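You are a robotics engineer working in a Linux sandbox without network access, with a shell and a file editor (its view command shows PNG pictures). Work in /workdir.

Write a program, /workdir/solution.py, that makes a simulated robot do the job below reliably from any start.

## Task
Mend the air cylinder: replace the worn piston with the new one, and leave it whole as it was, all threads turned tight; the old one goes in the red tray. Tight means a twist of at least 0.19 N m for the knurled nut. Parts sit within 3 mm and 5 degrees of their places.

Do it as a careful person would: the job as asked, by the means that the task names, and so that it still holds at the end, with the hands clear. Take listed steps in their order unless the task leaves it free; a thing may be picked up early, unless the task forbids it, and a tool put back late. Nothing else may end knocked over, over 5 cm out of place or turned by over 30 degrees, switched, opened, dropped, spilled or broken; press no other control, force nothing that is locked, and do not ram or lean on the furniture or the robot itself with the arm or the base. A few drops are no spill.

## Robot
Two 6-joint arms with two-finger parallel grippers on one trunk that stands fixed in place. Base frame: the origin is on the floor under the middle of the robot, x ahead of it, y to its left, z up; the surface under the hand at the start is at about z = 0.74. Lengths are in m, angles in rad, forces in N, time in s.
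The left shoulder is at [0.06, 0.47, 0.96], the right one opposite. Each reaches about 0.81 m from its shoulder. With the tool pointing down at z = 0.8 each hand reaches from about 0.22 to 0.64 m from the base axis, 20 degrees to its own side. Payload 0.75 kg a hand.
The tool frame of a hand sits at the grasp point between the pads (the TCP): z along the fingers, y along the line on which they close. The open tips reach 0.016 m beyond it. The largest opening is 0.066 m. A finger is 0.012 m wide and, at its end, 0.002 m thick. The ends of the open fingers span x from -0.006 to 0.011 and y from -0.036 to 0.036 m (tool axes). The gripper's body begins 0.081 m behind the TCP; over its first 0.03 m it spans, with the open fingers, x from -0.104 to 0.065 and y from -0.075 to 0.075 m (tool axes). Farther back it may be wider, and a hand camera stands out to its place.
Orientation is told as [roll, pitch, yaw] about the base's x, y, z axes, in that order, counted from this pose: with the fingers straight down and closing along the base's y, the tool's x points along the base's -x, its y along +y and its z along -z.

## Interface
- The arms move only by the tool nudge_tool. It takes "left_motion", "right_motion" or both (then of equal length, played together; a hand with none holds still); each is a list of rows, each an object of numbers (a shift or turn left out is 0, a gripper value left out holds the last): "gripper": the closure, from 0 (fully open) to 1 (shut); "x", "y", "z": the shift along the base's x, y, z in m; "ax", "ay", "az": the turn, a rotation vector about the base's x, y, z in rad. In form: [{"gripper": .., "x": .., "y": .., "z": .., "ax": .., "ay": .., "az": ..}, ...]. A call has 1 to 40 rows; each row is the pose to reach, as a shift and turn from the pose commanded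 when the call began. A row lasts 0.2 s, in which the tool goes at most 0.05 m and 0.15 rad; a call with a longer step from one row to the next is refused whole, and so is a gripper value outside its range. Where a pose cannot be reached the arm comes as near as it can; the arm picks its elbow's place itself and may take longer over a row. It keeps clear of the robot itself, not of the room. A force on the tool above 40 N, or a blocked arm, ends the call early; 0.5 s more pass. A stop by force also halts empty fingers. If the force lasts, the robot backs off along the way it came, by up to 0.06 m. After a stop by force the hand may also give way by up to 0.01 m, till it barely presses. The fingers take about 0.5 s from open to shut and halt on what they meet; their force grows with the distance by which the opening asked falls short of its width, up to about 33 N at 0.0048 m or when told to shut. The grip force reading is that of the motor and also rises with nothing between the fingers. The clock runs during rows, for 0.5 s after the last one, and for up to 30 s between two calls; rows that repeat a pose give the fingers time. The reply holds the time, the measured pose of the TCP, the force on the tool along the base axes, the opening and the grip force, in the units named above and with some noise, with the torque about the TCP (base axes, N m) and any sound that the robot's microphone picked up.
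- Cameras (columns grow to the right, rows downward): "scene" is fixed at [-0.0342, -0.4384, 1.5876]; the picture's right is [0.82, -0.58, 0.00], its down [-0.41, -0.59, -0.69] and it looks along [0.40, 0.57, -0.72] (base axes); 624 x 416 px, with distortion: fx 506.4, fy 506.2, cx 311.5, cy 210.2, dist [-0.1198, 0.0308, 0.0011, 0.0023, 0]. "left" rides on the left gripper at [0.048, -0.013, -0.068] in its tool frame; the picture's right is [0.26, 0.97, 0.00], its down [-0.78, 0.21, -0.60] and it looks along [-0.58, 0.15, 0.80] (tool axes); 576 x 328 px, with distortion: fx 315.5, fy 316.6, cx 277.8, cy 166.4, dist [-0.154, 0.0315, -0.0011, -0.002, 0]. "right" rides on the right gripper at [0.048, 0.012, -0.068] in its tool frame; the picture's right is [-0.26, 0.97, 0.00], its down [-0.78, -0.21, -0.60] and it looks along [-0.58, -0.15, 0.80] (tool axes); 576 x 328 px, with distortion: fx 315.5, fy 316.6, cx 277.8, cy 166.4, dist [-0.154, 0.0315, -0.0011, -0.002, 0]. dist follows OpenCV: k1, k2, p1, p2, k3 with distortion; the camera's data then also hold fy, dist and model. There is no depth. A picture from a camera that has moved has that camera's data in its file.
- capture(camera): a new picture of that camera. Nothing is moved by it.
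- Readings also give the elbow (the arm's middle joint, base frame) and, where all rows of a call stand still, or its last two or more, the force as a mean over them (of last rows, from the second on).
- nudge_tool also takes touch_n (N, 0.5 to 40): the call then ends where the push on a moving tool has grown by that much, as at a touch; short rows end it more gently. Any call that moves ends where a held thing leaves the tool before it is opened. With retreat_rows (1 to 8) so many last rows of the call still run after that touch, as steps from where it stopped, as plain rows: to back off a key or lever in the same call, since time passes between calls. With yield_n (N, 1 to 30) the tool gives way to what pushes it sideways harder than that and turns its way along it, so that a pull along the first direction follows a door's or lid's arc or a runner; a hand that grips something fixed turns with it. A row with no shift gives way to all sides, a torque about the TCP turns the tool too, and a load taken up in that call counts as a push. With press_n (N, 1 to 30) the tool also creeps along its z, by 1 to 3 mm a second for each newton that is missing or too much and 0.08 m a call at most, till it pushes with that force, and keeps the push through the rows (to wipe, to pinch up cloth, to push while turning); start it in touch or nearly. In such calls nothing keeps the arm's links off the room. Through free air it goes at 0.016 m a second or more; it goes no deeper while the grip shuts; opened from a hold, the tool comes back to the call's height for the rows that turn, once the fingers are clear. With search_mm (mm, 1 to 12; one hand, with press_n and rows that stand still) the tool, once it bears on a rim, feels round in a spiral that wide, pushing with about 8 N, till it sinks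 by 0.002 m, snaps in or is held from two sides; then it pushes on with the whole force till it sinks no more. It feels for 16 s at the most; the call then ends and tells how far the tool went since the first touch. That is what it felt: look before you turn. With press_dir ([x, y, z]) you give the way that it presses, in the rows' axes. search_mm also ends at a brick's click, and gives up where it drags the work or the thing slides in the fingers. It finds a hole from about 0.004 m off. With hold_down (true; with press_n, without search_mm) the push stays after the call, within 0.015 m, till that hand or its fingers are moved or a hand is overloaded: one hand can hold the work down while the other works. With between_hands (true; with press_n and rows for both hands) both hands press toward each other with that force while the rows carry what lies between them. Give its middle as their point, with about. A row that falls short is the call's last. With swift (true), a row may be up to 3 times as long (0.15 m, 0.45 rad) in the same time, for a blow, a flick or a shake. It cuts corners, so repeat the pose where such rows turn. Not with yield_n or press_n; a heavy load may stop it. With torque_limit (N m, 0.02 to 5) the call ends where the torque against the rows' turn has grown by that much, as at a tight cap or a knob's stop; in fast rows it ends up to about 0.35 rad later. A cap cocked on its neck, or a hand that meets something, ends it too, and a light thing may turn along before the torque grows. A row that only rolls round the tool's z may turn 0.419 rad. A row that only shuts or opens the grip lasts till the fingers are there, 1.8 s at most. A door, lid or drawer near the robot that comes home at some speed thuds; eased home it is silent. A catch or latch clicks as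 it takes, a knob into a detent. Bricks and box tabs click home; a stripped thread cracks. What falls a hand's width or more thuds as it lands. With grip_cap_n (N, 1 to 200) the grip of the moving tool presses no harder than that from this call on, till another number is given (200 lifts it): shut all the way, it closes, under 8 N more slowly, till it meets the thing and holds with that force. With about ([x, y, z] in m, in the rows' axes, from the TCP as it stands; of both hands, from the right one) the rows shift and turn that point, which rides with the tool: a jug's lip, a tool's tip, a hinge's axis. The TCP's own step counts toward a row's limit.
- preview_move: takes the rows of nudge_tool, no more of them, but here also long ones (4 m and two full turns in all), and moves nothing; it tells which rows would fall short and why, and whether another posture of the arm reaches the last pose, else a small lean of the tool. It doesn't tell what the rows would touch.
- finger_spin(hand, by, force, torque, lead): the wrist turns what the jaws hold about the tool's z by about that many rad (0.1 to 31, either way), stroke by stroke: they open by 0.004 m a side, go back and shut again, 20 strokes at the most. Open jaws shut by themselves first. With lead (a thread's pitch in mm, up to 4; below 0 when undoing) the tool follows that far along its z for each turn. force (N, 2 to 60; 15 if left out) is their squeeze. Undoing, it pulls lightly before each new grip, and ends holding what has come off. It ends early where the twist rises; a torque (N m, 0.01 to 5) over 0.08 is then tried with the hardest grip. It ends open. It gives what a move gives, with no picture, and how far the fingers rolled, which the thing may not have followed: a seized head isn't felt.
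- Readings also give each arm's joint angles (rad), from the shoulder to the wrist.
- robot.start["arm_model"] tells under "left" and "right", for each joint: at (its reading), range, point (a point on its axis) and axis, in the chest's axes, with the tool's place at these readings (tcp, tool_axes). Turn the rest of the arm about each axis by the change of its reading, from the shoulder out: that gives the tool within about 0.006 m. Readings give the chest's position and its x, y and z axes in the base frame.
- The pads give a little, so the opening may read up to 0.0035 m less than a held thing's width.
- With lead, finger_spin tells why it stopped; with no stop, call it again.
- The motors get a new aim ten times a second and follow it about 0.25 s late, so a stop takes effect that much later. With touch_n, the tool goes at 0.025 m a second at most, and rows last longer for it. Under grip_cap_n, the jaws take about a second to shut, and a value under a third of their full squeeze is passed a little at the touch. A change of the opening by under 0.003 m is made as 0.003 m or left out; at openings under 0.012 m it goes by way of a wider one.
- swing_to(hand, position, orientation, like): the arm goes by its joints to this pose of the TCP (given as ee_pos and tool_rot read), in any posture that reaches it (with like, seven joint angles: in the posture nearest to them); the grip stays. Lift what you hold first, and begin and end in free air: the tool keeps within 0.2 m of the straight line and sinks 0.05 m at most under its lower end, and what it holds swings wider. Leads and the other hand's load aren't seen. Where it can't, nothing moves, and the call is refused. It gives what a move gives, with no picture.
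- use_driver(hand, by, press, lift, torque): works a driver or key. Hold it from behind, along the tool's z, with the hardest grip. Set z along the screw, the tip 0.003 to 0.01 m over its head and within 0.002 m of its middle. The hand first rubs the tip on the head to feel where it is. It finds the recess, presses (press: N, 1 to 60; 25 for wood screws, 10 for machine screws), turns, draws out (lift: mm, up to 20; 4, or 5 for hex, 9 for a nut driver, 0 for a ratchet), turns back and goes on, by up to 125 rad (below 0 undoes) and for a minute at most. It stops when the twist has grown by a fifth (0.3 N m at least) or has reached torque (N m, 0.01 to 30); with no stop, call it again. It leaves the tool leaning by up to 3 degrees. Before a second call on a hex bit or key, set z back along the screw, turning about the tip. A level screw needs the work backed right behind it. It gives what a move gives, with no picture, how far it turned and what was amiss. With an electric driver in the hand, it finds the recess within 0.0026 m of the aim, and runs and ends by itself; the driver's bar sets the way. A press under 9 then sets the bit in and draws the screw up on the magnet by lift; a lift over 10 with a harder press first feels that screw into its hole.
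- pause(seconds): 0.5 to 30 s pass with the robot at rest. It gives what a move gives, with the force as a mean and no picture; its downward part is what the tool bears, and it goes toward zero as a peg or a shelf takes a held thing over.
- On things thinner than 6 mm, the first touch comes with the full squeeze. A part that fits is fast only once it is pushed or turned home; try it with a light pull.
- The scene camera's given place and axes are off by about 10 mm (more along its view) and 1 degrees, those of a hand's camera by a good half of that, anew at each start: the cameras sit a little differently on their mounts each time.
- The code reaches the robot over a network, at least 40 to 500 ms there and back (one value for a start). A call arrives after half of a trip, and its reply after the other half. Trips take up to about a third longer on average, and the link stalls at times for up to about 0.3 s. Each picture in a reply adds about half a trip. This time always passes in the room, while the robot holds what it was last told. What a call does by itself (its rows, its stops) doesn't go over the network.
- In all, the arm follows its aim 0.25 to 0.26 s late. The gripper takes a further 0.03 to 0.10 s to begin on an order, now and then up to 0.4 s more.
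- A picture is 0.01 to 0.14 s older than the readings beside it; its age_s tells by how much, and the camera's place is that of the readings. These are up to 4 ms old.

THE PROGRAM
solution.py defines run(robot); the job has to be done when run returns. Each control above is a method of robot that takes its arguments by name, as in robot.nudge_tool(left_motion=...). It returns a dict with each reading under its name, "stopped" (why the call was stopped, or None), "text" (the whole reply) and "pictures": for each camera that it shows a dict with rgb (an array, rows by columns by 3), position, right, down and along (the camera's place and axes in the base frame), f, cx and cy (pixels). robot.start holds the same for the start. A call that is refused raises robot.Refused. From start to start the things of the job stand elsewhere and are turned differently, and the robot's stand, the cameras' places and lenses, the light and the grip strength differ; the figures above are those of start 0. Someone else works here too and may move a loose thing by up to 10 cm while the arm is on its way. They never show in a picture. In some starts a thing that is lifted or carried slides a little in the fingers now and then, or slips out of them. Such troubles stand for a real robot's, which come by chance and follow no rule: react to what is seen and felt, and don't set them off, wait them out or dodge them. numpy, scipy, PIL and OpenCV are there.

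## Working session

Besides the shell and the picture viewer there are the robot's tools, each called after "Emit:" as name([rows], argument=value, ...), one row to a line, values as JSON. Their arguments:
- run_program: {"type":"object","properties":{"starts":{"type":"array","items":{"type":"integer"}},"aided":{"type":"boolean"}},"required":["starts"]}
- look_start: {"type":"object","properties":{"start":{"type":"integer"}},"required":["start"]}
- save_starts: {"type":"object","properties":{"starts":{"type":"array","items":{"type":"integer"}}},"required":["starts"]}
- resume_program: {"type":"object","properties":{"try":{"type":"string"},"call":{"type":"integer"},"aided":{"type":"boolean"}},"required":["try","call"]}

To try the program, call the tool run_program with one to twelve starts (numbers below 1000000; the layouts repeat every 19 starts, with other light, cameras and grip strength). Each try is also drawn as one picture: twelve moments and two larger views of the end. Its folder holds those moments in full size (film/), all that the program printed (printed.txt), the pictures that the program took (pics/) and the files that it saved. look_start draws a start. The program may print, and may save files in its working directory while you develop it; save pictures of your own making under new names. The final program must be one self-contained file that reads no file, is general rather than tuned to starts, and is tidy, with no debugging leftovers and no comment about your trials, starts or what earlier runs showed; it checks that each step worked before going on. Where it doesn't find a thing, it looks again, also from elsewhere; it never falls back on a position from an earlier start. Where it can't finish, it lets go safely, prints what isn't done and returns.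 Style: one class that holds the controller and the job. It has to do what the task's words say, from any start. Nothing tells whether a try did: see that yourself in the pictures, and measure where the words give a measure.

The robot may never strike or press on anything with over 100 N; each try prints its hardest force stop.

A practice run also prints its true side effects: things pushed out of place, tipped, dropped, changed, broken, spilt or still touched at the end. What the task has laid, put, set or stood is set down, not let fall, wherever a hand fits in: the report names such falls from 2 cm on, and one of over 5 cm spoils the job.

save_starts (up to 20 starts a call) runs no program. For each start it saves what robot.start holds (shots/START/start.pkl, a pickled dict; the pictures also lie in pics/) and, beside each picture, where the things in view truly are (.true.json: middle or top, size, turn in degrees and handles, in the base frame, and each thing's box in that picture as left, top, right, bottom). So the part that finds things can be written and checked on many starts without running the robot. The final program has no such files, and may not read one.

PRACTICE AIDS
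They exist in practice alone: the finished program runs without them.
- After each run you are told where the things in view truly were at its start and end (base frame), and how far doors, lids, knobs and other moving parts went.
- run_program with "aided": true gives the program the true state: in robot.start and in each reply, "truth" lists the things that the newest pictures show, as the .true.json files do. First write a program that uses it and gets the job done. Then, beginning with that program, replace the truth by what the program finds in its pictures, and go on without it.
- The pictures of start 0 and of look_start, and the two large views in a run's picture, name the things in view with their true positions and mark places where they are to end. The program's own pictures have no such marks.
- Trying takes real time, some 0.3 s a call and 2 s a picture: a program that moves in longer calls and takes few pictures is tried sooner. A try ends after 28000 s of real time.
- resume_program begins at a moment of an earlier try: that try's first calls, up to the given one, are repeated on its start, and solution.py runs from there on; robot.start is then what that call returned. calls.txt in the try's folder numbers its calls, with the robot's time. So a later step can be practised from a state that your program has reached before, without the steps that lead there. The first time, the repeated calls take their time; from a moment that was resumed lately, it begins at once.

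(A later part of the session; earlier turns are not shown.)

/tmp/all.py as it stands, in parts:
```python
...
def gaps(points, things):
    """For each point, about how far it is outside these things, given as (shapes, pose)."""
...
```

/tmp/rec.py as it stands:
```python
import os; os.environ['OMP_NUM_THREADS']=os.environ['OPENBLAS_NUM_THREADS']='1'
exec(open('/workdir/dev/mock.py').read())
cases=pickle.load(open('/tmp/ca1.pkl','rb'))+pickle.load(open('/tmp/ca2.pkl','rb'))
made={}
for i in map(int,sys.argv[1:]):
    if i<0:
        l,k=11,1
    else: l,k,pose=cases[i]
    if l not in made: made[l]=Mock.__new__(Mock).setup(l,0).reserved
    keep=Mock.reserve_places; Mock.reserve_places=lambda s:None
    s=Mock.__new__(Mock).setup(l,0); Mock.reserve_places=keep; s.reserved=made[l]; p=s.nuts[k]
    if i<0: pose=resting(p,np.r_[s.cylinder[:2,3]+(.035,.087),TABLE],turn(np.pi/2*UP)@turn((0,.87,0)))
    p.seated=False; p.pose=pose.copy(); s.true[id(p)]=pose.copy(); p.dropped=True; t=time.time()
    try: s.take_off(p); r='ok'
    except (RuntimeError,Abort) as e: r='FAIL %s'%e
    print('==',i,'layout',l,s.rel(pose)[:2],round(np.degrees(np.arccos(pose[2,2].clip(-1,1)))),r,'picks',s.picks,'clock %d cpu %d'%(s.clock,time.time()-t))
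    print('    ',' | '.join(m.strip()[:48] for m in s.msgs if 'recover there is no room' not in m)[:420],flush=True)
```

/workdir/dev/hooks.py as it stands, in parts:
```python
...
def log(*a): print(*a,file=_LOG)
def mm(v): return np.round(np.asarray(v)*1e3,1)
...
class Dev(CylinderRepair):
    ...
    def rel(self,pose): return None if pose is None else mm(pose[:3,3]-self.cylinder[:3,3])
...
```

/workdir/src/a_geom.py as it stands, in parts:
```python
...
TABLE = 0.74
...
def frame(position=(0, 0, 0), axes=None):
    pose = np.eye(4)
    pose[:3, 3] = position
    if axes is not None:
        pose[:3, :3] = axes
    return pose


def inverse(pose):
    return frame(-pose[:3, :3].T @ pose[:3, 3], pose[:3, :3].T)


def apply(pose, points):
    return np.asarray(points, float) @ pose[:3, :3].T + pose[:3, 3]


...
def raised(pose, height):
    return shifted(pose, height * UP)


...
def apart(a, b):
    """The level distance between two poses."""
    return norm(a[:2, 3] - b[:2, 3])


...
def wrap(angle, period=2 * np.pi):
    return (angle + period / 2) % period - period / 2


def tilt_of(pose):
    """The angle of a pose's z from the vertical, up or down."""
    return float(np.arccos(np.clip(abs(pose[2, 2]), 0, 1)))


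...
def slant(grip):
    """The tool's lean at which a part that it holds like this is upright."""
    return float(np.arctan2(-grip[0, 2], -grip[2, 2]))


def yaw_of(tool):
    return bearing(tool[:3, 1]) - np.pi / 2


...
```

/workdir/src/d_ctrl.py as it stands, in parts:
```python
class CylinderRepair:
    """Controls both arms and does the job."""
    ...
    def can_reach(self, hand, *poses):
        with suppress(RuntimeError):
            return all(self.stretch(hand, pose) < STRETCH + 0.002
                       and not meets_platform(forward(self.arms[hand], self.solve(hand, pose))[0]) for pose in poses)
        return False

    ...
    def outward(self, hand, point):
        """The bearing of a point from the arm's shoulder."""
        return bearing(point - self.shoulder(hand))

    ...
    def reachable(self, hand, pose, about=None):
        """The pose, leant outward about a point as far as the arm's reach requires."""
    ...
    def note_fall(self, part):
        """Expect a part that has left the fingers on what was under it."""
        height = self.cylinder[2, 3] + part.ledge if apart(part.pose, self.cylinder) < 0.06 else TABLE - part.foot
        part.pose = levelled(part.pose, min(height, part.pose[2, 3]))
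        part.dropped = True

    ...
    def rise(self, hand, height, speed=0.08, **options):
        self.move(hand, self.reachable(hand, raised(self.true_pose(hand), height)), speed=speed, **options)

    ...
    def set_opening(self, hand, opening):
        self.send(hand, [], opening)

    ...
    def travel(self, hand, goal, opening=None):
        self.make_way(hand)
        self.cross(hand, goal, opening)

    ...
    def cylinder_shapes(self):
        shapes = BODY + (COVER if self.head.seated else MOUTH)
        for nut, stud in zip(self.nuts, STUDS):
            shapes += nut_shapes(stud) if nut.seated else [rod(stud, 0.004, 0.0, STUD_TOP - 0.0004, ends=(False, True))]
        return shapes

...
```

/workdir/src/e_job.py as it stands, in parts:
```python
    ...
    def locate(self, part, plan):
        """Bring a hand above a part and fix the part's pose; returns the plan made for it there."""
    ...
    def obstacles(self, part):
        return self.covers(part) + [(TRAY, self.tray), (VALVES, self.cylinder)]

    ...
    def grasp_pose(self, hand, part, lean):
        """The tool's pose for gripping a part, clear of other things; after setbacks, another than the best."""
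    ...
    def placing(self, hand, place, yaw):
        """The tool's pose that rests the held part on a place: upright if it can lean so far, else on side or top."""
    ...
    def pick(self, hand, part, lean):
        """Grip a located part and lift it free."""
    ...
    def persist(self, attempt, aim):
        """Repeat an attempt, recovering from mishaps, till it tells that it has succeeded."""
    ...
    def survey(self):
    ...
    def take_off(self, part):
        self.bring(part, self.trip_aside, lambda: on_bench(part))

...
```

```bash
cd /workdir && cat dev/drop.py dev/full.py dev/build.sh; cat dev/hooks.py | head -150; (nohup python3 /tmp/rec.py 0 3 7 12 15 19 21 24 28 32 34 47 54 57 > /tmp/s3.txt 2>&1 &)
```

```text
class Drop(Dev):
    fuse=None; chance={'head':.45,'worn piston':.6,'new piston':.6,'nut':0}; rng=None
    def call(self,name,**k):
        if name=='nudge_tool' and self.fuse is not None:
            h=[h for h in HANDS if h+'_motion' in k][0]; rows=k[h+'_motion']; p=self.arms[h].part
            if p:
                if self.fuse<len(rows):
                    rows=rows[:self.fuse+3][:36]; rows[min(self.fuse,len(rows)-1)]['gripper']=max(1-(p.width+.012)/.066,0); rows+=[dict(rows[-1])]*2+[dict(rows[-1],gripper=1.)]*2
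                    self.fuse=None; rep=super().call(name,**{h+'_motion':rows}); log('!! DROP',p.name,self.rel(p.pose)); self.look('scene'); log('!!   fell',self.vs(p))
                    return dict(rep,stopped='dropped')
                self.fuse-=len(rows)
        return super().call(name,**k)
    def release(self,h): self.fuse=None; super().release(h)
    def pick(self,h,part,lean):
        self.fuse=None; super().pick(h,part,lean); key=(part.name,self.step); self.seen=getattr(self,'seen',set())
        if key not in self.seen and self.rng.random()<self.chance[part.name]: self.fuse=int(self.rng.integers(4,26))
        self.seen.add(key)
def run(robot):
    j=Drop(robot); j.truth=robot.start.get('truth'); j.last=6
    j.rng=np.random.default_rng(int(abs(robot.start['left_ee_pos'][1]*1e4+robot.start['right_ee_pos'][1]*1e7)))
    with suppress(Abort): j.run()
    log('END',j.n,j.reading['clock'])
def run(robot):
    j=Dev(robot); j.truth=robot.start.get('truth')
    with suppress(Abort): j.run()
    log('END',j.n,j.reading['clock'])
#!/bin/bash
cd /workdir; cat src/*.py dev/hooks.py "$@" > solution.py; python3 -m py_compile solution.py

import sys, pickle, time, os, traceback, copy
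np.set_printoptions(precision=4,suppress=True,linewidth=220)
_LOG=open('dev.log','w',buffering=1)
def log(*a): print(*a,file=_LOG)
def mm(v): return np.round(np.asarray(v)*1e3,1)
def overlay(view,items,name,sc=2):
    im=cv2.resize((255*(view.image.clip(0,255)/255.)**.75).astype(np.uint8),None,fx=sc,fy=sc,interpolation=cv2.INTER_CUBIC)
    for (shapes,pose),col in zip(items,((0,255,0),(255,0,255),(0,255,255),(255,255,0))*3):
        e=visible_edges(view,shapes,pose,[i for i in items if i[0] is not shapes])
        for p in project(view,apply(pose,e[:,:3])): cv2.circle(im,tuple(np.round((p+.5)*sc-.5).astype(int).tolist()),1,col,-1)
    cv2.imwrite(name,im[...,::-1])
_fs=fit_standing; _fe=fit_edges; _ft=fit_tray; FITS=[]; EFITS=[]
def fit_standing(*a,**k):
    f=_fs(*a,**k); FITS.append((round(float(f.score),2),f.count)); return f
def fit_edges(*a,**k):
    f=_fe(*a,**k); EFITS.append(f); return f
TN={'nut':'knurled nut','head':'cylinder head'}
def refresh(s):
    for p in s.parts:
        fresh=make_part(p.name,{'nut':NUT,'head':HEAD,'worn piston':WORN_PISTON}.get(p.name,PISTON),p.seat[:3,3])
        vars(p).update({k:v for k,v in vars(fresh).items() if k not in('pose','seated','dropped','searches') or not hasattr(p,k)})
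    s.reserved=[((HEAD if len(q)>2 else PISTON)['shapes'],p) for q,p in s.reserved]
    if s.bench.any(): s.inland=cv2.distanceTransform(cv2.fillConvexPoly(np.zeros(s.bench.shape,np.uint8),cv2.convexHull(cv2.findNonZero(cv2.morphologyEx(s.bench.astype(np.uint8),cv2.MORPH_OPEN,np.ones((9,9))))),1),cv2.DIST_L2,5)*CELL
    for a in s.arms.values(): a.setbacks=getattr(a,'setbacks',0)
    for a in s.arms.values(): a.limits[0,2]=STRAIGHT_ELBOW
class Abort(Exception): pass
class Dev(CylinderRepair):
    n=0; truth=None; shift=None; depth=0
    def call(self,name,**k):
        try: rep=super().call(name,**k)
        except RuntimeError as e: self.n+=1; log('!! REFUSED',name,e); raise
        self.n+=1
        if self.reading['clock']>self.maxclock: log('!! ABORT clock'); raise Abort()
        if rep.get('truth'): self.truth=rep['truth']
        extra=[l for l in rep['text'].split('\n') if not l.startswith(('clock','left_','right_','chest','left joints','right joints','taken','stops so far'))]
        if extra: log('!! #%d t=%s'%(self.n,rep.get('clock')),name,'|',' / '.join(extra)[:230])
        return rep
    def look(self,camera):
        v=super().look(camera); v.n=self.n
        d={k:x for k,x in vars(v).items() if k not in('image','maps')}
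        os.makedirs('caps',exist_ok=True); cv2.imwrite('caps/%04d_%s.png'%(self.n,camera),v.image.round().clip(0,255).astype(np.uint8)[...,::-1])
        d['free']=np.packbits(d['free']); d['truth']=self.truth; d['cyl']=self.cylinder
        d['parts']=[(p.pose,p.seated) for p in self.parts]; d['grips']={h:(a.grip if a.part else None) for h,a in self.arms.items()}
        if camera in HANDS: d['tool']=self.true_pose(camera); d['opening']=self.opening(camera)
        pickle.dump(d,open('caps/%04d_%s.pkl'%(self.n,camera),'wb'))
        return v
    def show(self,h,tag='',ref=None):
        a=self.arms[h]; P=self.true_pose(h); r=self.reading
        ref=np.zeros(3) if ref is None else ref
        log('  #%d'%self.n,h[0],tag,'pos',*mm(P[:3,3]-ref),'| tilt %.2f'%tilt_of(P),'q7 %.2f'%a.angles[5],'| lag',*mm(a.command-self.holding_command(h,a.angles)).round().astype(int),'| F',*r[h+'_ft_force'],'Mz',r[h+'_ft_torque'][2],'| open',r[h+'_opening'],r[h+'_finger_force'])
    def vs(self,part,pose=None):
        pose=part.pose if pose is None else pose
        if not self.truth or self.cylinder is None: return ''
        if self.shift is None:
            t=[t for t in self.truth if t['name']=='cylinder head' and 'centre' in t]
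            if not t: return ''
            self.shift=np.r_[np.array(t[0]['centre'][:2])-self.cylinder[:2,3],0]
        c=apply(pose,(0,0,{'nut':.0085,'head':.001}.get(part.name,.0625)))+self.shift
        t=[t for t in self.truth if t['name']==TN.get(part.name,part.name) and 'centre' in t]
        if not t: return 'truth ?'
        t=min(t,key=lambda t:norm(t['centre']-c)); return 'err %s tilt %.1f/%s'%(mm(c-t['centre']),np.degrees(np.arccos(np.clip(pose[2,2],-1,1))),t['tilt'])
    def rel(self,pose): return None if pose is None else mm(pose[:3,3]-self.cylinder[:3,3])
    def calibrate_camera(self,h):
        EFITS.clear(); r=super().calibrate_camera(h); log('cam',h,round(max(f.score for f in EFITS),2)); return r
    def sight_cylinder(self,view,search=False):
        EFITS.clear(); e=inverse(view.pose)@self.cylinder; r=super().sight_cylinder(view,search)
        f=max(EFITS+[no_fit(e)],key=merit); log('  #%d'%self.n,'sight',view.camera,r,'%.2f'%f.score,f.count,*mm(offset_of(inverse(e)@f.pose))); return r
    def fit_near(self,view,part):
        FITS.clear(); p=super().fit_near(view,part); log(' #%d'%self.n,'near',part.name,FITS,self.rel(p),self.vs(part,p) if p is not None else 'NONE '+self.vs(part)); return p
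    def scan(self,view,part,wrong=(),stances=3):
        FITS.clear(); p=super().scan(view,part,wrong,stances); log(' #%d'%self.n,'scan',view.camera,part.name,FITS,self.rel(p),self.vs(part,p) if p is not None else ''); return p
    def find_tray(self,views):
        super().find_tray(views); log(' #%d'%self.n,'tray',self.rel(self.tray),round(np.degrees(bearing(self.tray[:3,0]))),[(np.round(np.array(t['centre'])-self.cylinder[:3,3]-self.shift,3),t['yaw']) for t in self.truth or [] if t['name']=='red tray' and 'centre' in t and self.shift is not None][:1])
    def locate(self,part,plan):
        t=super().locate(part,plan); log(' #%d'%self.n,'located',part.name,t.hand,'lean %.2f'%t.lean,'home' if t.home else self.rel(t.place)); self.dump('l%d'%self.n); return t
    def measure_grip(self,h):
        EFITS.clear(); a=self.arms[h]; g=a.grip; v=super().measure_grip(h); f=max(EFITS,key=merit)
        log('  #%d'%self.n,'grip',a.part.name,'%.2f'%f.score,f.count,len(EFITS),'contact',mm(apply(a.grip,a.part.contact*UP)),'axis',a.grip[:2,2].round(3),'at',self.rel(a.part.pose),self.vs(a.part),'F',self.reading[h+'_ft_force']); return v
    def grip_loose(self,h,part,lean):
        self.aim=self.grasp_pose(h,part,lean); super().grip_loose(h,part,lean)
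    def set_opening(self,h,o):
        if o==0: self.show(h,'close',self.aim[:3,3])
        super().set_opening(h,o)
    def stroke(self,h,nut,s,e,**o):
        try: super().stroke(h,nut,s,e,**o)
        finally: self.show(h,'stroke %.1f h=%.1f'%(e,self.nut_height(nut)*1e3),apply(self.cylinder,nut.seat[:3,3]))
    def rise(self,h,height,speed=0.08,**o):
        P=self.true_pose(h); super().rise(h,height,speed,**o)
        if speed<0.05: self.show(h,'rise %.3f'%height,P[:3,3])
    def twist(self,h):
        t=super().twist(h)
        if self.__dict__.get('tn')!=self.n: self.tn=self.n; self.tw.append('%.2f:%.2f/%.2f'%(self.arms[h].angles[5],t,self.reading[h+'_ft_torque'][2]))
        return t
    def tighten(self,nut,tw):
        self.tw=[]
        try: r=super().tighten(nut,tw); log(' tightened',[n is nut for n in self.nuts].index(True),tw,round(nut.gave,2)); return r
        finally: log('   ',*self.tw)
    inrim=False
    def follow(self,h,poses,**o):
        super().follow(h,poses,**o)
        if self.inrim: p=self.arms[h].part; self.show(h,'rim %d part %s'%(len(poses),mm(p.pose[:3,3]-(self.cylinder@p.seat)[:3,3])),poses[-1][:3,3])
    def pass_rim(self,h,rim,depth,w):
        self.inrim=True; log('  pass_rim',rim,depth)
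        try: super().pass_rim(h,rim,depth,w)
        finally: self.inrim=False
    def set_down(self,h,target,yaw,*a):
        p=self.arms[h].part; rest=self.placing(h,target,yaw)@self.arms[h].grip
        log(' #%d set_down'%self.n,p.name,self.rel(target),'clear',mm(gaps(apply(rest,p.outline),self.obstacles(p)).min())); super().set_down(h,target,yaw,*a)
    def release(self,h):
        p=self.arms[h].part; self.show(h,'release z=%s'%(str(mm(heights_of(p).min()-TABLE))+' tip %.2f'%np.arccos(np.clip(p.pose[2,2],-1,1)))); super().release(h)
    recs=0; maxrecs=12; maxclock=3200
    def recover(self):
        self.recs+=1
        if self.recs>self.maxrecs: log('!! ABORT',sys.exc_info()[1]); raise Abort()
        e=sys.exc_info(); log('!! RECOVER',e[1],'|',' '.join(f.name for f in traceback.extract_tb(e[2]))); super().recover()
    def steps(self):
        def wrap_(k,name,f):
            def g():
                log('== #%d t=%s %s cpu %.0f'%(self.n,self.reading['clock'],name,time.process_time())); self.step=k; self.dump('s%d'%k); f()
            return name,g
        return [wrap_(k,n,f) for k,(n,f) in enumerate(super().steps())][self.first:self.last]
    first=0; last=99
    def dump(self,name):
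        d={k:v for k,v in self.__dict__.items() if k not in('robot','reading')}
        pickle.dump(d,open(name+'.pkl','wb'))
    @classmethod
    def load(cls,robot,path):
        s=cls.__new__(cls); s.__dict__.update(pickle.load(open(path,'rb'))); s.robot=robot; s.reading=robot.start
        refresh(s)
        s.first=s.step
        return s
```

```bash
cd /workdir && cat > dev/corner.py <<'E'
class Corner(Dev):
    force=False; maxrecs=16
    def choose_taker(self,nut):
        t=time.process_time(); super().choose_taker(nut); log('!! taker',nut.taker,'cpu %.1f'%(time.process_time()-t))
    def grip_loose(self,h,part,lean):
        if self.force and not part.taker and apart(part.pose,self.cylinder)<.125:
            g=self.grasp_pose(h,part,lean); self.force=False
            log('!! forced; regular room',mm(gaps(apply(g,part.hand),[(self.cylinder_shapes(),self.cylinder)]).min()),self.can_reach(h,g))
            self.choose_taker(part); raise RuntimeError('forced')
        self.force=False
        self.aim=g=self.grasp_pose(h,part,lean); grip=inverse(g)@part.pose
        log('  grasp',h,part.taker,'room',mm(gaps(apply(g,part.hand),self.obstacles(part)).min()),'lean %.2f yaw %.1f askew %.2f slant %.1f'%(tilt_of(g),wrap(yaw_of(g)-self.outward(h,g[:3,3])),grip[1,2],slant(grip)))
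        self.grasp_pose=lambda *a:g
        try: CylinderRepair.grip_loose(self,h,part,lean)
        finally: del self.grasp_pose
    def dump(self,name):
        if name[0]=='s': super().dump(name)
    def cycle(self):
        nut=self.nuts[1]
        for spot in self.spots:
            def attempt():
                trip=self.locate(nut,self.trip_to_look); self.pick(trip.hand,nut,trip.lean); self.hand=trip.hand; return True
            self.persist(attempt,'pick'); h=self.hand
            target=frame(self.cylinder[:3,3]+spot)
            P=self.placing(h,target,self.outward(h,target[:3,3])); P=self.reachable(h,P,target[:3,3])
            while gaps(apply(P,nut.hand),self.obstacles(nut)).min()<.004: P=self.reachable(h,raised(P,.005),target[:3,3])
            with suppress(RuntimeError):
                self.travel(h,P); self.arms[h].part=None; self.set_opening(h,.036); self.note_fall(nut); self.rise(h,.04)
            log('!! DROP',self.rel(nut.pose),mm(P[2,3]-TABLE)); self.force=True
            try: self.take_off(nut); log('!! DONE',self.n,self.rel(nut.pose))
            except RuntimeError as e: log('!! FAILED',e); return
def run(robot):
    j=Corner(robot); j.truth=robot.start.get('truth'); j.step=0
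    S=np.array([(.03,.078,-.06),(.074,.03,-.06),(-.01,.078,-.06),(.074,-.03,-.06),(.066,.068,-.06)])
    j.spots=S[np.random.default_rng(int(abs(robot.start['left_ee_pos'][1]*1e4+robot.start['right_ee_pos'][1]*1e7))).permutation(5)[:3]]
    with suppress(Abort,RuntimeError): j.survey(); j.cycle()
    log('END',j.n,j.reading['clock'])
E
dev/build.sh dev/corner.py; cat /tmp/s3.txt
```

```text
== 0 layout 0 [18, 78] 90 ok picks 3 clock 111 cpu 17
     pick nut left lean 0.00 [18, 78, -86] 90 | pick nut left lean 0.00 [18, 78, -86] 90 | down [20, 317, -98] swing 0.0 | pick nut left lean 0.00 [28, 309, -86] 90 | down [30, 317, -98] swing 2.1
```

Emit:
run_program(starts=[11,10,1,3,0,12], aided=true)

```text
start 11: the program ran to its end; ended at 1047 s after 415 calls; force stops 0; side effects: none; picture: runs/049_start11/film.png
truly, at the start (base frame, m): new piston middle [0.393, 0.075, 0.802], turned -86.0 degrees; cylinder head middle [0.476, -0.16, 0.839], turned -90.0 degrees; knurled nut middle [0.438, -0.122, 0.846], turned -90.0 degrees; knurled nut middle [0.514, -0.122, 0.846], turned -90.0 degrees; knurled nut middle [0.438, -0.198, 0.846], turned -90.0 degrees; knurled nut middle [0.514, -0.198, 0.846], turned -90.0 degrees; worn piston middle [0.476, -0.16, 0.832], turned -90.0 degrees; red tray top [0.564, -0.002, 0.744], turned -109.0 degrees; black lead middle [0.438, 0.24, 0.743]; red tray middle [0.564, -0.002, 0.755], turned -109.0 degrees; black plug middle [0.562, 0.215, 0.746], turned -90.0 degrees; black plug middle [0.562, 0.265, 0.746], turned -90.0 degrees; black lead middle [0.438, 0.34, 0.743]; black plug middle [0.562, 0.315, 0.746], turned -90.0 degrees
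truly, at the end (base frame, m): new piston middle [0.393, 0.078, 0.802], turned -88.0 degrees; cylinder head middle [0.476, -0.16, 0.839], turned -90.0 degrees; knurled nut middle [0.438, -0.122, 0.846], turned -90.0 degrees; knurled nut middle [0.478, 0.111, 0.749], turned 47.0 degrees; knurled nut middle [0.438, -0.198, 0.846], turned -90.0 degrees; knurled nut middle [0.514, -0.198, 0.846], turned -90.0 degrees; worn piston middle [0.476, -0.16, 0.832], turned -90.0 degrees; red tray top [0.567, 0.009, 0.744], turned -113.0 degrees; red tray middle [0.567, 0.009, 0.755], turned -113.0 degrees; black plug middle [0.562, 0.215, 0.746], turned -90.0 degrees; cylinder leaflet middle [0.812, -0.097, 0.873], turned -100.0 degrees

start 10: the program ran to its end; ended at 1515 s after 542 calls; force stops 0; side effects: none; picture: runs/049_start10/film.png
truly, at the start (base frame, m): new piston middle [0.323, 0.053, 0.802], turned 16.0 degrees; cylinder head middle [0.426, -0.11, 0.839], turned -90.0 degrees; knurled nut middle [0.388, -0.072, 0.846], turned -90.0 degrees; knurled nut middle [0.464, -0.072, 0.846], turned -90.0 degrees; knurled nut middle [0.388, -0.148, 0.846], turned -90.0 degrees; knurled nut middle [0.464, -0.148, 0.846], turned -90.0 degrees; worn piston middle [0.426, -0.11, 0.832], turned -90.0 degrees; red tray top [0.496, 0.083, 0.744], turned -69.0 degrees; red tray middle [0.496, 0.083, 0.755], turned -69.0 degrees; black lead middle [0.388, 0.29, 0.743]; black plug middle [0.512, 0.265, 0.746], turned -90.0 degrees; black lead middle [0.388, 0.39, 0.743]
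truly, at the end (base frame, m): new piston middle [0.323, 0.053, 0.802], turned 16.0 degrees; cylinder head middle [0.426, -0.11, 0.839], turned -90.0 degrees; knurled nut middle [0.388, -0.072, 0.846], turned -90.0 degrees; knurled nut middle [0.479, -0.009, 0.752], turned -162.0 degrees; knurled nut middle [0.388, -0.148, 0.846], turned -90.0 degrees; knurled nut middle [0.464, -0.148, 0.846], turned -90.0 degrees; worn piston middle [0.426, -0.11, 0.832], turned -90.0 degrees; red tray top [0.498, 0.089, 0.744], turned -70.0 degrees; red tray middle [0.498, 0.089, 0.755], turned -70.0 degrees; black plug middle [0.512, 0.265, 0.746], turned -90.0 degrees; cylinder leaflet middle [0.775, -0.103, 0.873], turned -107.0 degrees; black lead middle [0.388, 0.29, 0.743]; black plug middle [0.512, 0.315, 0.746], turned -90.0 degrees

start 1: the program ran to its end; ended at 1833 s after 716 calls; force stops 0; side effects: none; picture: runs/049_start1/film.png
truly, at the start (base frame, m): new piston middle [0.387, 0.104, 0.802], turned -128.0 degrees; cylinder head middle [0.476, -0.11, 0.839], turned -90.0 degrees; knurled nut middle [0.438, -0.072, 0.846], turned -90.0 degrees; knurled nut middle [0.514, -0.072, 0.846], turned -90.0 degrees; knurled nut middle [0.438, -0.148, 0.846], turned -90.0 degrees; knurled nut middle [0.514, -0.148, 0.846], turned -90.0 degrees; worn piston middle [0.476, -0.11, 0.832], turned -90.0 degrees; red tray top [0.547, 0.096, 0.744], turned -96.0 degrees; black lead middle [0.438, 0.29, 0.743]; red tray middle [0.547, 0.096, 0.755], turned -96.0 degrees
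truly, at the end (base frame, m): new piston middle [0.383, 0.106, 0.802], turned -128.0 degrees; cylinder head middle [0.476, -0.11, 0.839], turned -90.0 degrees; knurled nut middle [0.438, -0.072, 0.846], turned -90.0 degrees; knurled nut middle [0.398, 0.196, 0.749], turned -174.0 degrees; knurled nut middle [0.438, -0.148, 0.846], turned -90.0 degrees; knurled nut middle [0.514, -0.148, 0.846], turned -90.0 degrees; worn piston middle [0.476, -0.11, 0.832], turned -90.0 degrees; red tray top [0.549, 0.108, 0.744], turned -100.0 degrees; black lead middle [0.438, 0.29, 0.743]; red tray middle [0.549, 0.108, 0.755], turned -100.0 degrees; black plug middle [0.562, 0.265, 0.746], turned -90.0 degrees; black lead middle [0.438, 0.39, 0.743]; black plug middle [0.562, 0.315, 0.746], turned -90.0 degrees; black plug middle [0.562, 0.365, 0.746], turned -90.0 degrees; black plug middle [0.562, 0.415, 0.746], turned -90.0 degrees; black plug middle [0.562, 0.464, 0.746], turned -90.0 degrees

start 3: the program ran to its end; ended at 1344 s after 601 calls; force stops 0; side effects: none; picture: runs/049_start3/film.png
truly, at the start (base frame, m): new piston middle [0.333, 0.22, 0.802], turned 21.0 degrees; cylinder head middle [0.426, -0.01, 0.839], turned -90.0 degrees; knurled nut middle [0.388, 0.028, 0.846], turned -90.0 degrees; knurled nut middle [0.464, 0.028, 0.846], turned -90.0 degrees; knurled nut middle [0.388, -0.048, 0.846], turned -90.0 degrees; knurled nut middle [0.464, -0.048, 0.846], turned -90.0 degrees; worn piston middle [0.426, -0.01, 0.832], turned -90.0 degrees; red tray top [0.52, 0.146, 0.744], turned 75.0 degrees; red tray middle [0.52, 0.146, 0.755], turned 75.0 degrees; black lead middle [0.388, 0.39, 0.743]; black plug middle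 [0.512, 0.365, 0.746], turned -90.0 degrees; black plug middle [0.512, 0.415, 0.746], turned -90.0 degrees; black lead middle [0.388, 0.49, 0.743]
truly, at the end (base frame, m): new piston middle [0.333, 0.22, 0.802], turned 21.0 degrees; cylinder head middle [0.426, -0.01, 0.839], turned -90.0 degrees; knurled nut middle [0.388, 0.028, 0.846], turned -90.0 degrees; knurled nut middle [0.586, -0.025, 0.752], turned -127.0 degrees; knurled nut middle [0.388, -0.048, 0.846], turned -90.0 degrees; knurled nut middle [0.464, -0.048, 0.846], turned -90.0 degrees; worn piston middle [0.426, -0.01, 0.832], turned -90.0 degrees; red tray top [0.52, 0.146, 0.744], turned 75.0 degrees; black lead middle [0.388, 0.49, 0.743]; black lead middle [0.388, 0.39, 0.743]; black plug middle [0.512, 0.365, 0.746], turned -90.0 degrees

start 0: the program ran to its end; ended at 2706 s after 1089 calls; force stops 0; side effects: none; picture: runs/049_start0/film.png
truly, at the start (base frame, m): new piston middle [0.231, 0.255, 0.802], turned -117.0 degrees; cylinder head middle [0.326, -0.01, 0.839], turned -90.0 degrees; knurled nut middle [0.288, 0.028, 0.846], turned -90.0 degrees; knurled nut middle [0.364, 0.028, 0.846], turned -90.0 degrees; knurled nut middle [0.288, -0.048, 0.846], turned -90.0 degrees; knurled nut middle [0.364, -0.048, 0.846], turned -90.0 degrees; worn piston middle [0.326, -0.01, 0.832], turned -90.0 degrees; red tray top [0.376, 0.187, 0.744], turned -95.0 degrees; red tray middle [0.376, 0.187, 0.755], turned -95.0 degrees; cylinder leaflet middle [0.635, -0.053, 0.873], turned -79.0 degrees; black plug middle [0.412, 0.365, 0.746], turned -90.0 degrees; black lead middle [0.288, 0.39, 0.743]; black plug middle [0.412, 0.415, 0.746], turned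 -90.0 degrees; black plug middle [0.412, 0.465, 0.746], turned -90.0 degrees; black lead middle [0.288, 0.49, 0.743]; black plug middle [0.412, 0.515, 0.746], turned -90.0 degrees
truly, at the end (base frame, m): new piston middle [0.231, 0.255, 0.802], turned -117.0 degrees; cylinder head middle [0.326, -0.01, 0.839], turned -90.0 degrees; knurled nut middle [0.288, 0.028, 0.846], turned -90.0 degrees; knurled nut middle [0.316, 0.119, 0.752], turned 166.0 degrees; knurled nut middle [0.288, -0.048, 0.846], turned -90.0 degrees; knurled nut middle [0.364, -0.048, 0.846], turned -90.0 degrees; worn piston middle [0.326, -0.01, 0.832], turned -90.0 degrees; red tray top [0.379, 0.2, 0.744], turned -95.0 degrees; red tray middle [0.379, 0.2, 0.755], turned -95.0 degrees; black lead middle [0.288, 0.39, 0.743]; black plug middle [0.412, 0.415, 0.746], turned -90.0 degrees; black plug middle [0.412, 0.465, 0.746], turned -90.0 degrees; cylinder leaflet middle [0.639, -0.059, 0.873], turned -80.0 degrees; black lead middle [0.288, 0.49, 0.743]; black plug middle [0.412, 0.515, 0.746], turned -90.0 degrees; black plug middle [0.412, 0.564, 0.746], turned -90.0 degrees

start 12: the program ran to its end; ended at 1626 s after 622 calls; force stops 2, the hardest at 42 N; side effects: none; picture: runs/049_start12/film.png
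truly, at the start (base frame, m): new piston middle [0.39, 0.05, 0.802], turned -52.0 degrees; cylinder head middle [0.476, -0.11, 0.839], turned -90.0 degrees; knurled nut middle [0.438, -0.072, 0.846], turned -90.0 degrees; knurled nut middle [0.438, -0.148, 0.846], turned -90.0 degrees; knurled nut middle [0.514, -0.148, 0.846], turned -90.0 degrees; worn piston middle [0.476, -0.11, 0.832], turned -90.0 degrees; red tray top [0.534, 0.056, 0.744], turned -89.0 degrees; red tray middle [0.534, 0.056, 0.755], turned -89.0 degrees; black lead middle [0.438, 0.29, 0.743]; black plug middle [0.562, 0.265, 0.746], turned -90.0 degrees; black plug middle [0.562, 0.315, 0.746], turned -90.0 degrees; black lead middle [0.438, 0.39, 0.743]
truly, at the end (base frame, m): new piston middle [0.383, 0.053, 0.802], turned -50.0 degrees; cylinder head middle [0.476, -0.11, 0.839], turned -90.0 degrees; knurled nut middle [0.438, -0.072, 0.846], turned -90.0 degrees; knurled nut middle [0.512, -0.011, 0.752], turned 0.0 degrees; knurled nut middle [0.438, -0.148, 0.846], turned -90.0 degrees; knurled nut middle [0.514, -0.148, 0.846], turned -90.0 degrees; worn piston middle [0.476, -0.11, 0.832], turned -90.0 degrees; red tray top [0.535, 0.073, 0.744], turned -94.0 degrees; red tray middle [0.535, 0.073, 0.755], turned -94.0 degrees; black plug middle [0.562, 0.265, 0.746], turned -90.0 degrees; black lead middle [0.438, 0.29, 0.743]; black plug middle [0.562, 0.315, 0.746], turned -90.0 degrees; black plug middle [0.562, 0.365, 0.746], turned -90.0 degrees; black lead middle [0.438, 0.39, 0.743]; black plug middle [0.562, 0.415, 0.746], turned -90.0 degrees; cylinder leaflet middle [0.768, -0.018, 0.873], turned -80.0 degrees
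```

```bash
cd /workdir && pkill -f /tmp/rec.py; cp runs/048_start209/solution.py solution.py && cmp solution.py dev/solution_048.py && python3 -m py_compile solution.py && mv src dev/src_v12 && cp -r dev/src_v11 src && cat src/*.py | cmp - solution.py && echo restored; grep -c "^class " solution.py; grep "^class " solution.py; grep -n -i -E "truth|dev\.log|\bopen\(|imwrite|pickle|Corner\(" solution.py
for s in 11 10 1 3 0 12; do echo "049 $s: $(grep -E '^!! (DONE|FAILED|ABORT)' runs/049_start$s/dev.log | cut -c4-50 | tr '\n' ';')"; done
for s in 209 210 211 212 213 214 216 217 219 220 221 226; do d=runs/048_start$s; echo "$s: $(grep -v -E '^[0-9]+ [0-9.]+ s (swing_to|nudge_tool|capture)$' $d/calls.txt | wc -l) odd lines; scene pics: $(ls $d/pics | grep -c 'scene.png'); hand pics: $(ls $d/pics | grep -E -c '(left|right).png')"; done; ls runs/048_start209/pics | head -12 | tr '\n' ' '; cat runs/048_start209/pics/$(ls runs/048_start209/pics | grep json | tail -1) | head -c 600
```

```text
restored
1
class CylinderRepair:
049 11: DONE 317 [ -2.9 279.9 -99.4];DONE 362 [  95.9 -114.4  -98.7];DONE 415 [  0.8 271.1 -99.4];
049 10: DONE 187 [ -27.6 -138.6  -98.1];DONE 273 [-35.4 283.2 -99. ];FAILED the nut is not to be found;
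049 1: DONE 369 [-82.6 321.6 -99.6];DONE 638 [-82.9 321.1 -99. ];DONE 716 [-83.5 304.3 -98. ];
049 3: FAILED the nut is not to be found;
049 0: DONE 307 [ 25.3 326.3 -99. ];DONE 394 [ 76.1 323.3 -99. ];FAILED the nut is not to be found;
049 12: DONE 365 [-84.1 261.8 -99.1];DONE 533 [  69.1 -194.5  -97.9];ABORT the nut is not to be found;
209: 0 odd lines; scene pics: 14; hand pics: 114
210: 0 odd lines; scene pics: 16; hand pics: 105
211: 0 odd lines; scene pics: 14; hand pics: 108
212: 0 odd lines; scene pics: 12; hand pics: 95
213: 0 odd lines; scene pics: 15; hand pics: 115
214: 0 odd lines; scene pics: 12; hand pics: 96
216: 0 odd lines; scene pics: 18; hand pics: 110
217: 0 odd lines; scene pics: 16; hand pics: 105
219: 0 odd lines; scene pics: 12; hand pics: 95
220: 0 odd lines; scene pics: 5; hand pics: 38
221: 0 odd lines; scene pics: 14; hand pics: 104
226: 0 odd lines; scene pics: 15; hand pics: 101
000_left.json 000_left.png 000_right.json 000_right.png 000_scene.json 000_scene.png 002_left.json 002_left.png 009_right.json 009_right.png 015_scene.json 015_scene.png {"position": [0.3251, -0.0761, 0.9737], "right": [-0.624, 0.7814, -0.0059], "down": [0.6235, 0.5024, 0.5991], "along": [0.471, 0.3701, -0.8007], "f": 315.5, "cx": 277.8, "cy": 166.4, "fy": 316.6, "dist": [-0.154, 0.0315, -0.0011, -0.002, 0], "model": "radial", "age_s": 0.025}
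```

```bash
cd /workdir && grep -n -E "^(SNUG|TIGHT|ENOUGH)" solution.py; cat > /tmp/sl.py <<'E'
import glob,re,os
def marks(d):
    L=[l.split() for l in open(d+'/calls.txt')]; t=[float(l[1]) for l in L]; n=[l[3] for l in L]
    return [(i+1,int(t[i])) for i in range(1,len(L)-3) if n[i-1]=='nudge_tool' and n[i]==n[i+1]=='swing_to' and t[i+1]-t[i]<1.5 and n[i+2]=='nudge_tool']
for d in sorted(glob.glob('runs/042_*')):
    print(d[5:],marks(d),'| logged:',[l[11:40].strip() for l in open(d+'/dev.log') if l.startswith('!! RECOVER') and 'slip' in l])
for d in sorted(glob.glob('runs/048_*')): print(d[5:],marks(d))
E
python3 /tmp/sl.py
```

```text
48:SNUG, ENOUGH, TIGHT = 0.13, 0.26, 0.32        # twists as the wrist feels them, its own friction included
042_start171 [] | logged: []
042_start172 [(133, 342)] | logged: []
042_start173 [] | logged: []
042_start175 [] | logged: []
042_start176 [] | logged: []
042_start178 [] | logged: []
042_start181 [(286, 704)] | logged: ['the worn piston slipped out o']
042_start183 [] | logged: []
042_start185 [(193, 479), (457, 1083), (462, 1091)] | logged: ['the nut slipped out of the fi', 'the nut slipped out of the fi']
042_start186 [(373, 871)] | logged: ['the nut slipped out of the fi']
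042_start188 [(152, 362), (228, 553)] | logged: ['the nut slipped out of the fi', 'the nut slipped out of the fi']
042_start189 [(98, 234), (121, 290)] | logged: ['the nut slipped out of the fi', 'the nut slipped out of the fi']
048_start209 [(107, 269), (297, 774), (311, 808), (323, 833), (338, 868), (574, 1472)]
048_start210 []
048_start211 [(367, 847), (386, 882)]
048_start212 []
048_start213 [(107, 286), (120, 315), (158, 420), (252, 695), (531, 1452)]
048_start214 []
048_start216 [(293, 704)]
048_start217 []
048_start219 []
048_start220 [(144, 341)]
048_start221 []
048_start226 []
```

```bash
cd /workdir && cat > /tmp/sh.py <<'E'
exec(open('/tmp/sl.py').read().split('for d in')[0])
import cv2,numpy as np
tiles=[]
for s in (209,211,213,216):
    d='runs/048_start%d'%s; caps=[int(l.split()[0]) for l in open(d+'/calls.txt') if l.split()[3]=='capture']
    P=sorted((f for f in glob.glob(d+'/pics/*.png') if not os.path.basename(f).startswith('000')),key=lambda f:int(os.path.basename(f).split('_')[0]))
    print(s,len(caps),len(P))
    for c,t in marks(d):
        k=sum(x<c for x in caps)
        before=[f for f in P[:k] if 'scene' not in f][-1]; after=[f for f in P[k:] if 'scene' not in f][:2]
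        for j,f in enumerate([before]+after):
            im=cv2.resize(cv2.imread(f),(288,164)); cv2.putText(im,'%d #%d %s'%(s,c,('before','after','after2')[j]),(2,14),0,.5,(0,255,255),2); tiles.append(im)
while len(tiles)%6: tiles.append(np.zeros_like(tiles[0]))
cv2.imwrite('/tmp/c.png',np.vstack([np.hstack(tiles[i:i+6]) for i in range(0,len(tiles),6)]))
E
python3 /tmp/sh.py
```

```text
209 125 125
211 119 119
213 127 127
216 125 125
```

View /tmp/c.png

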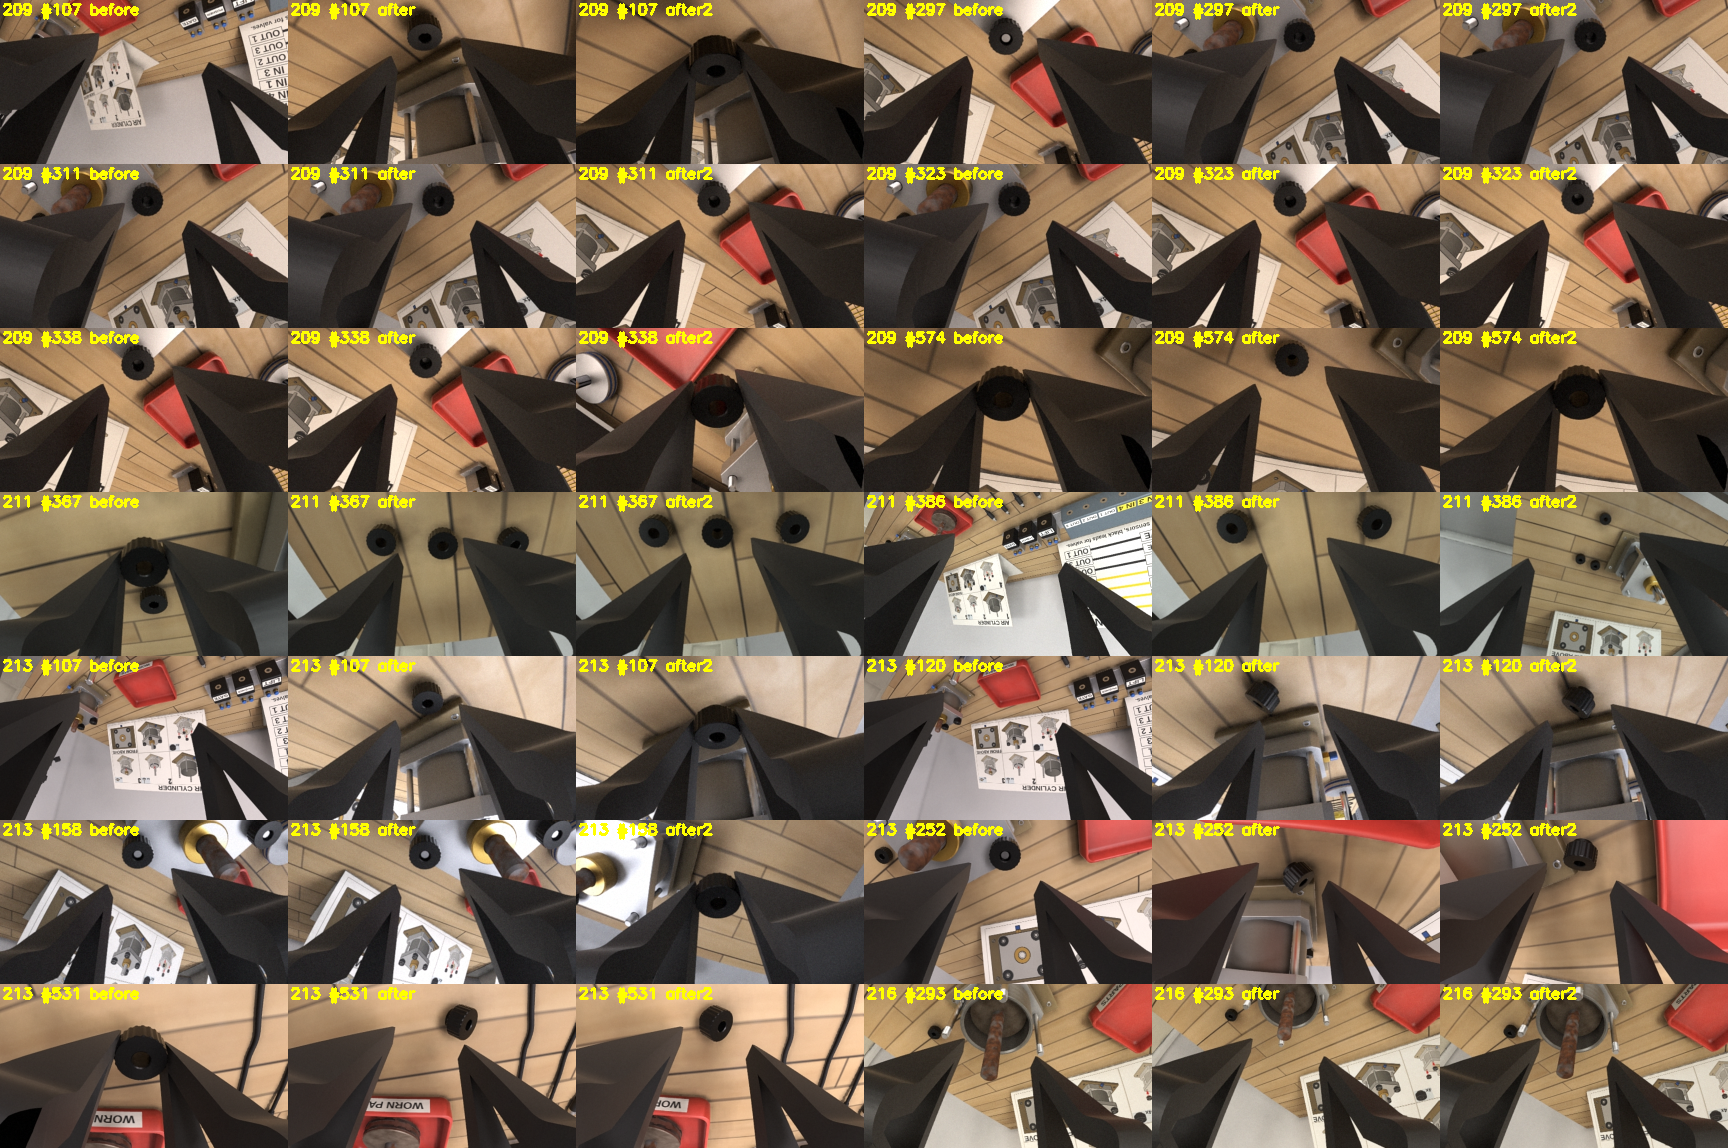

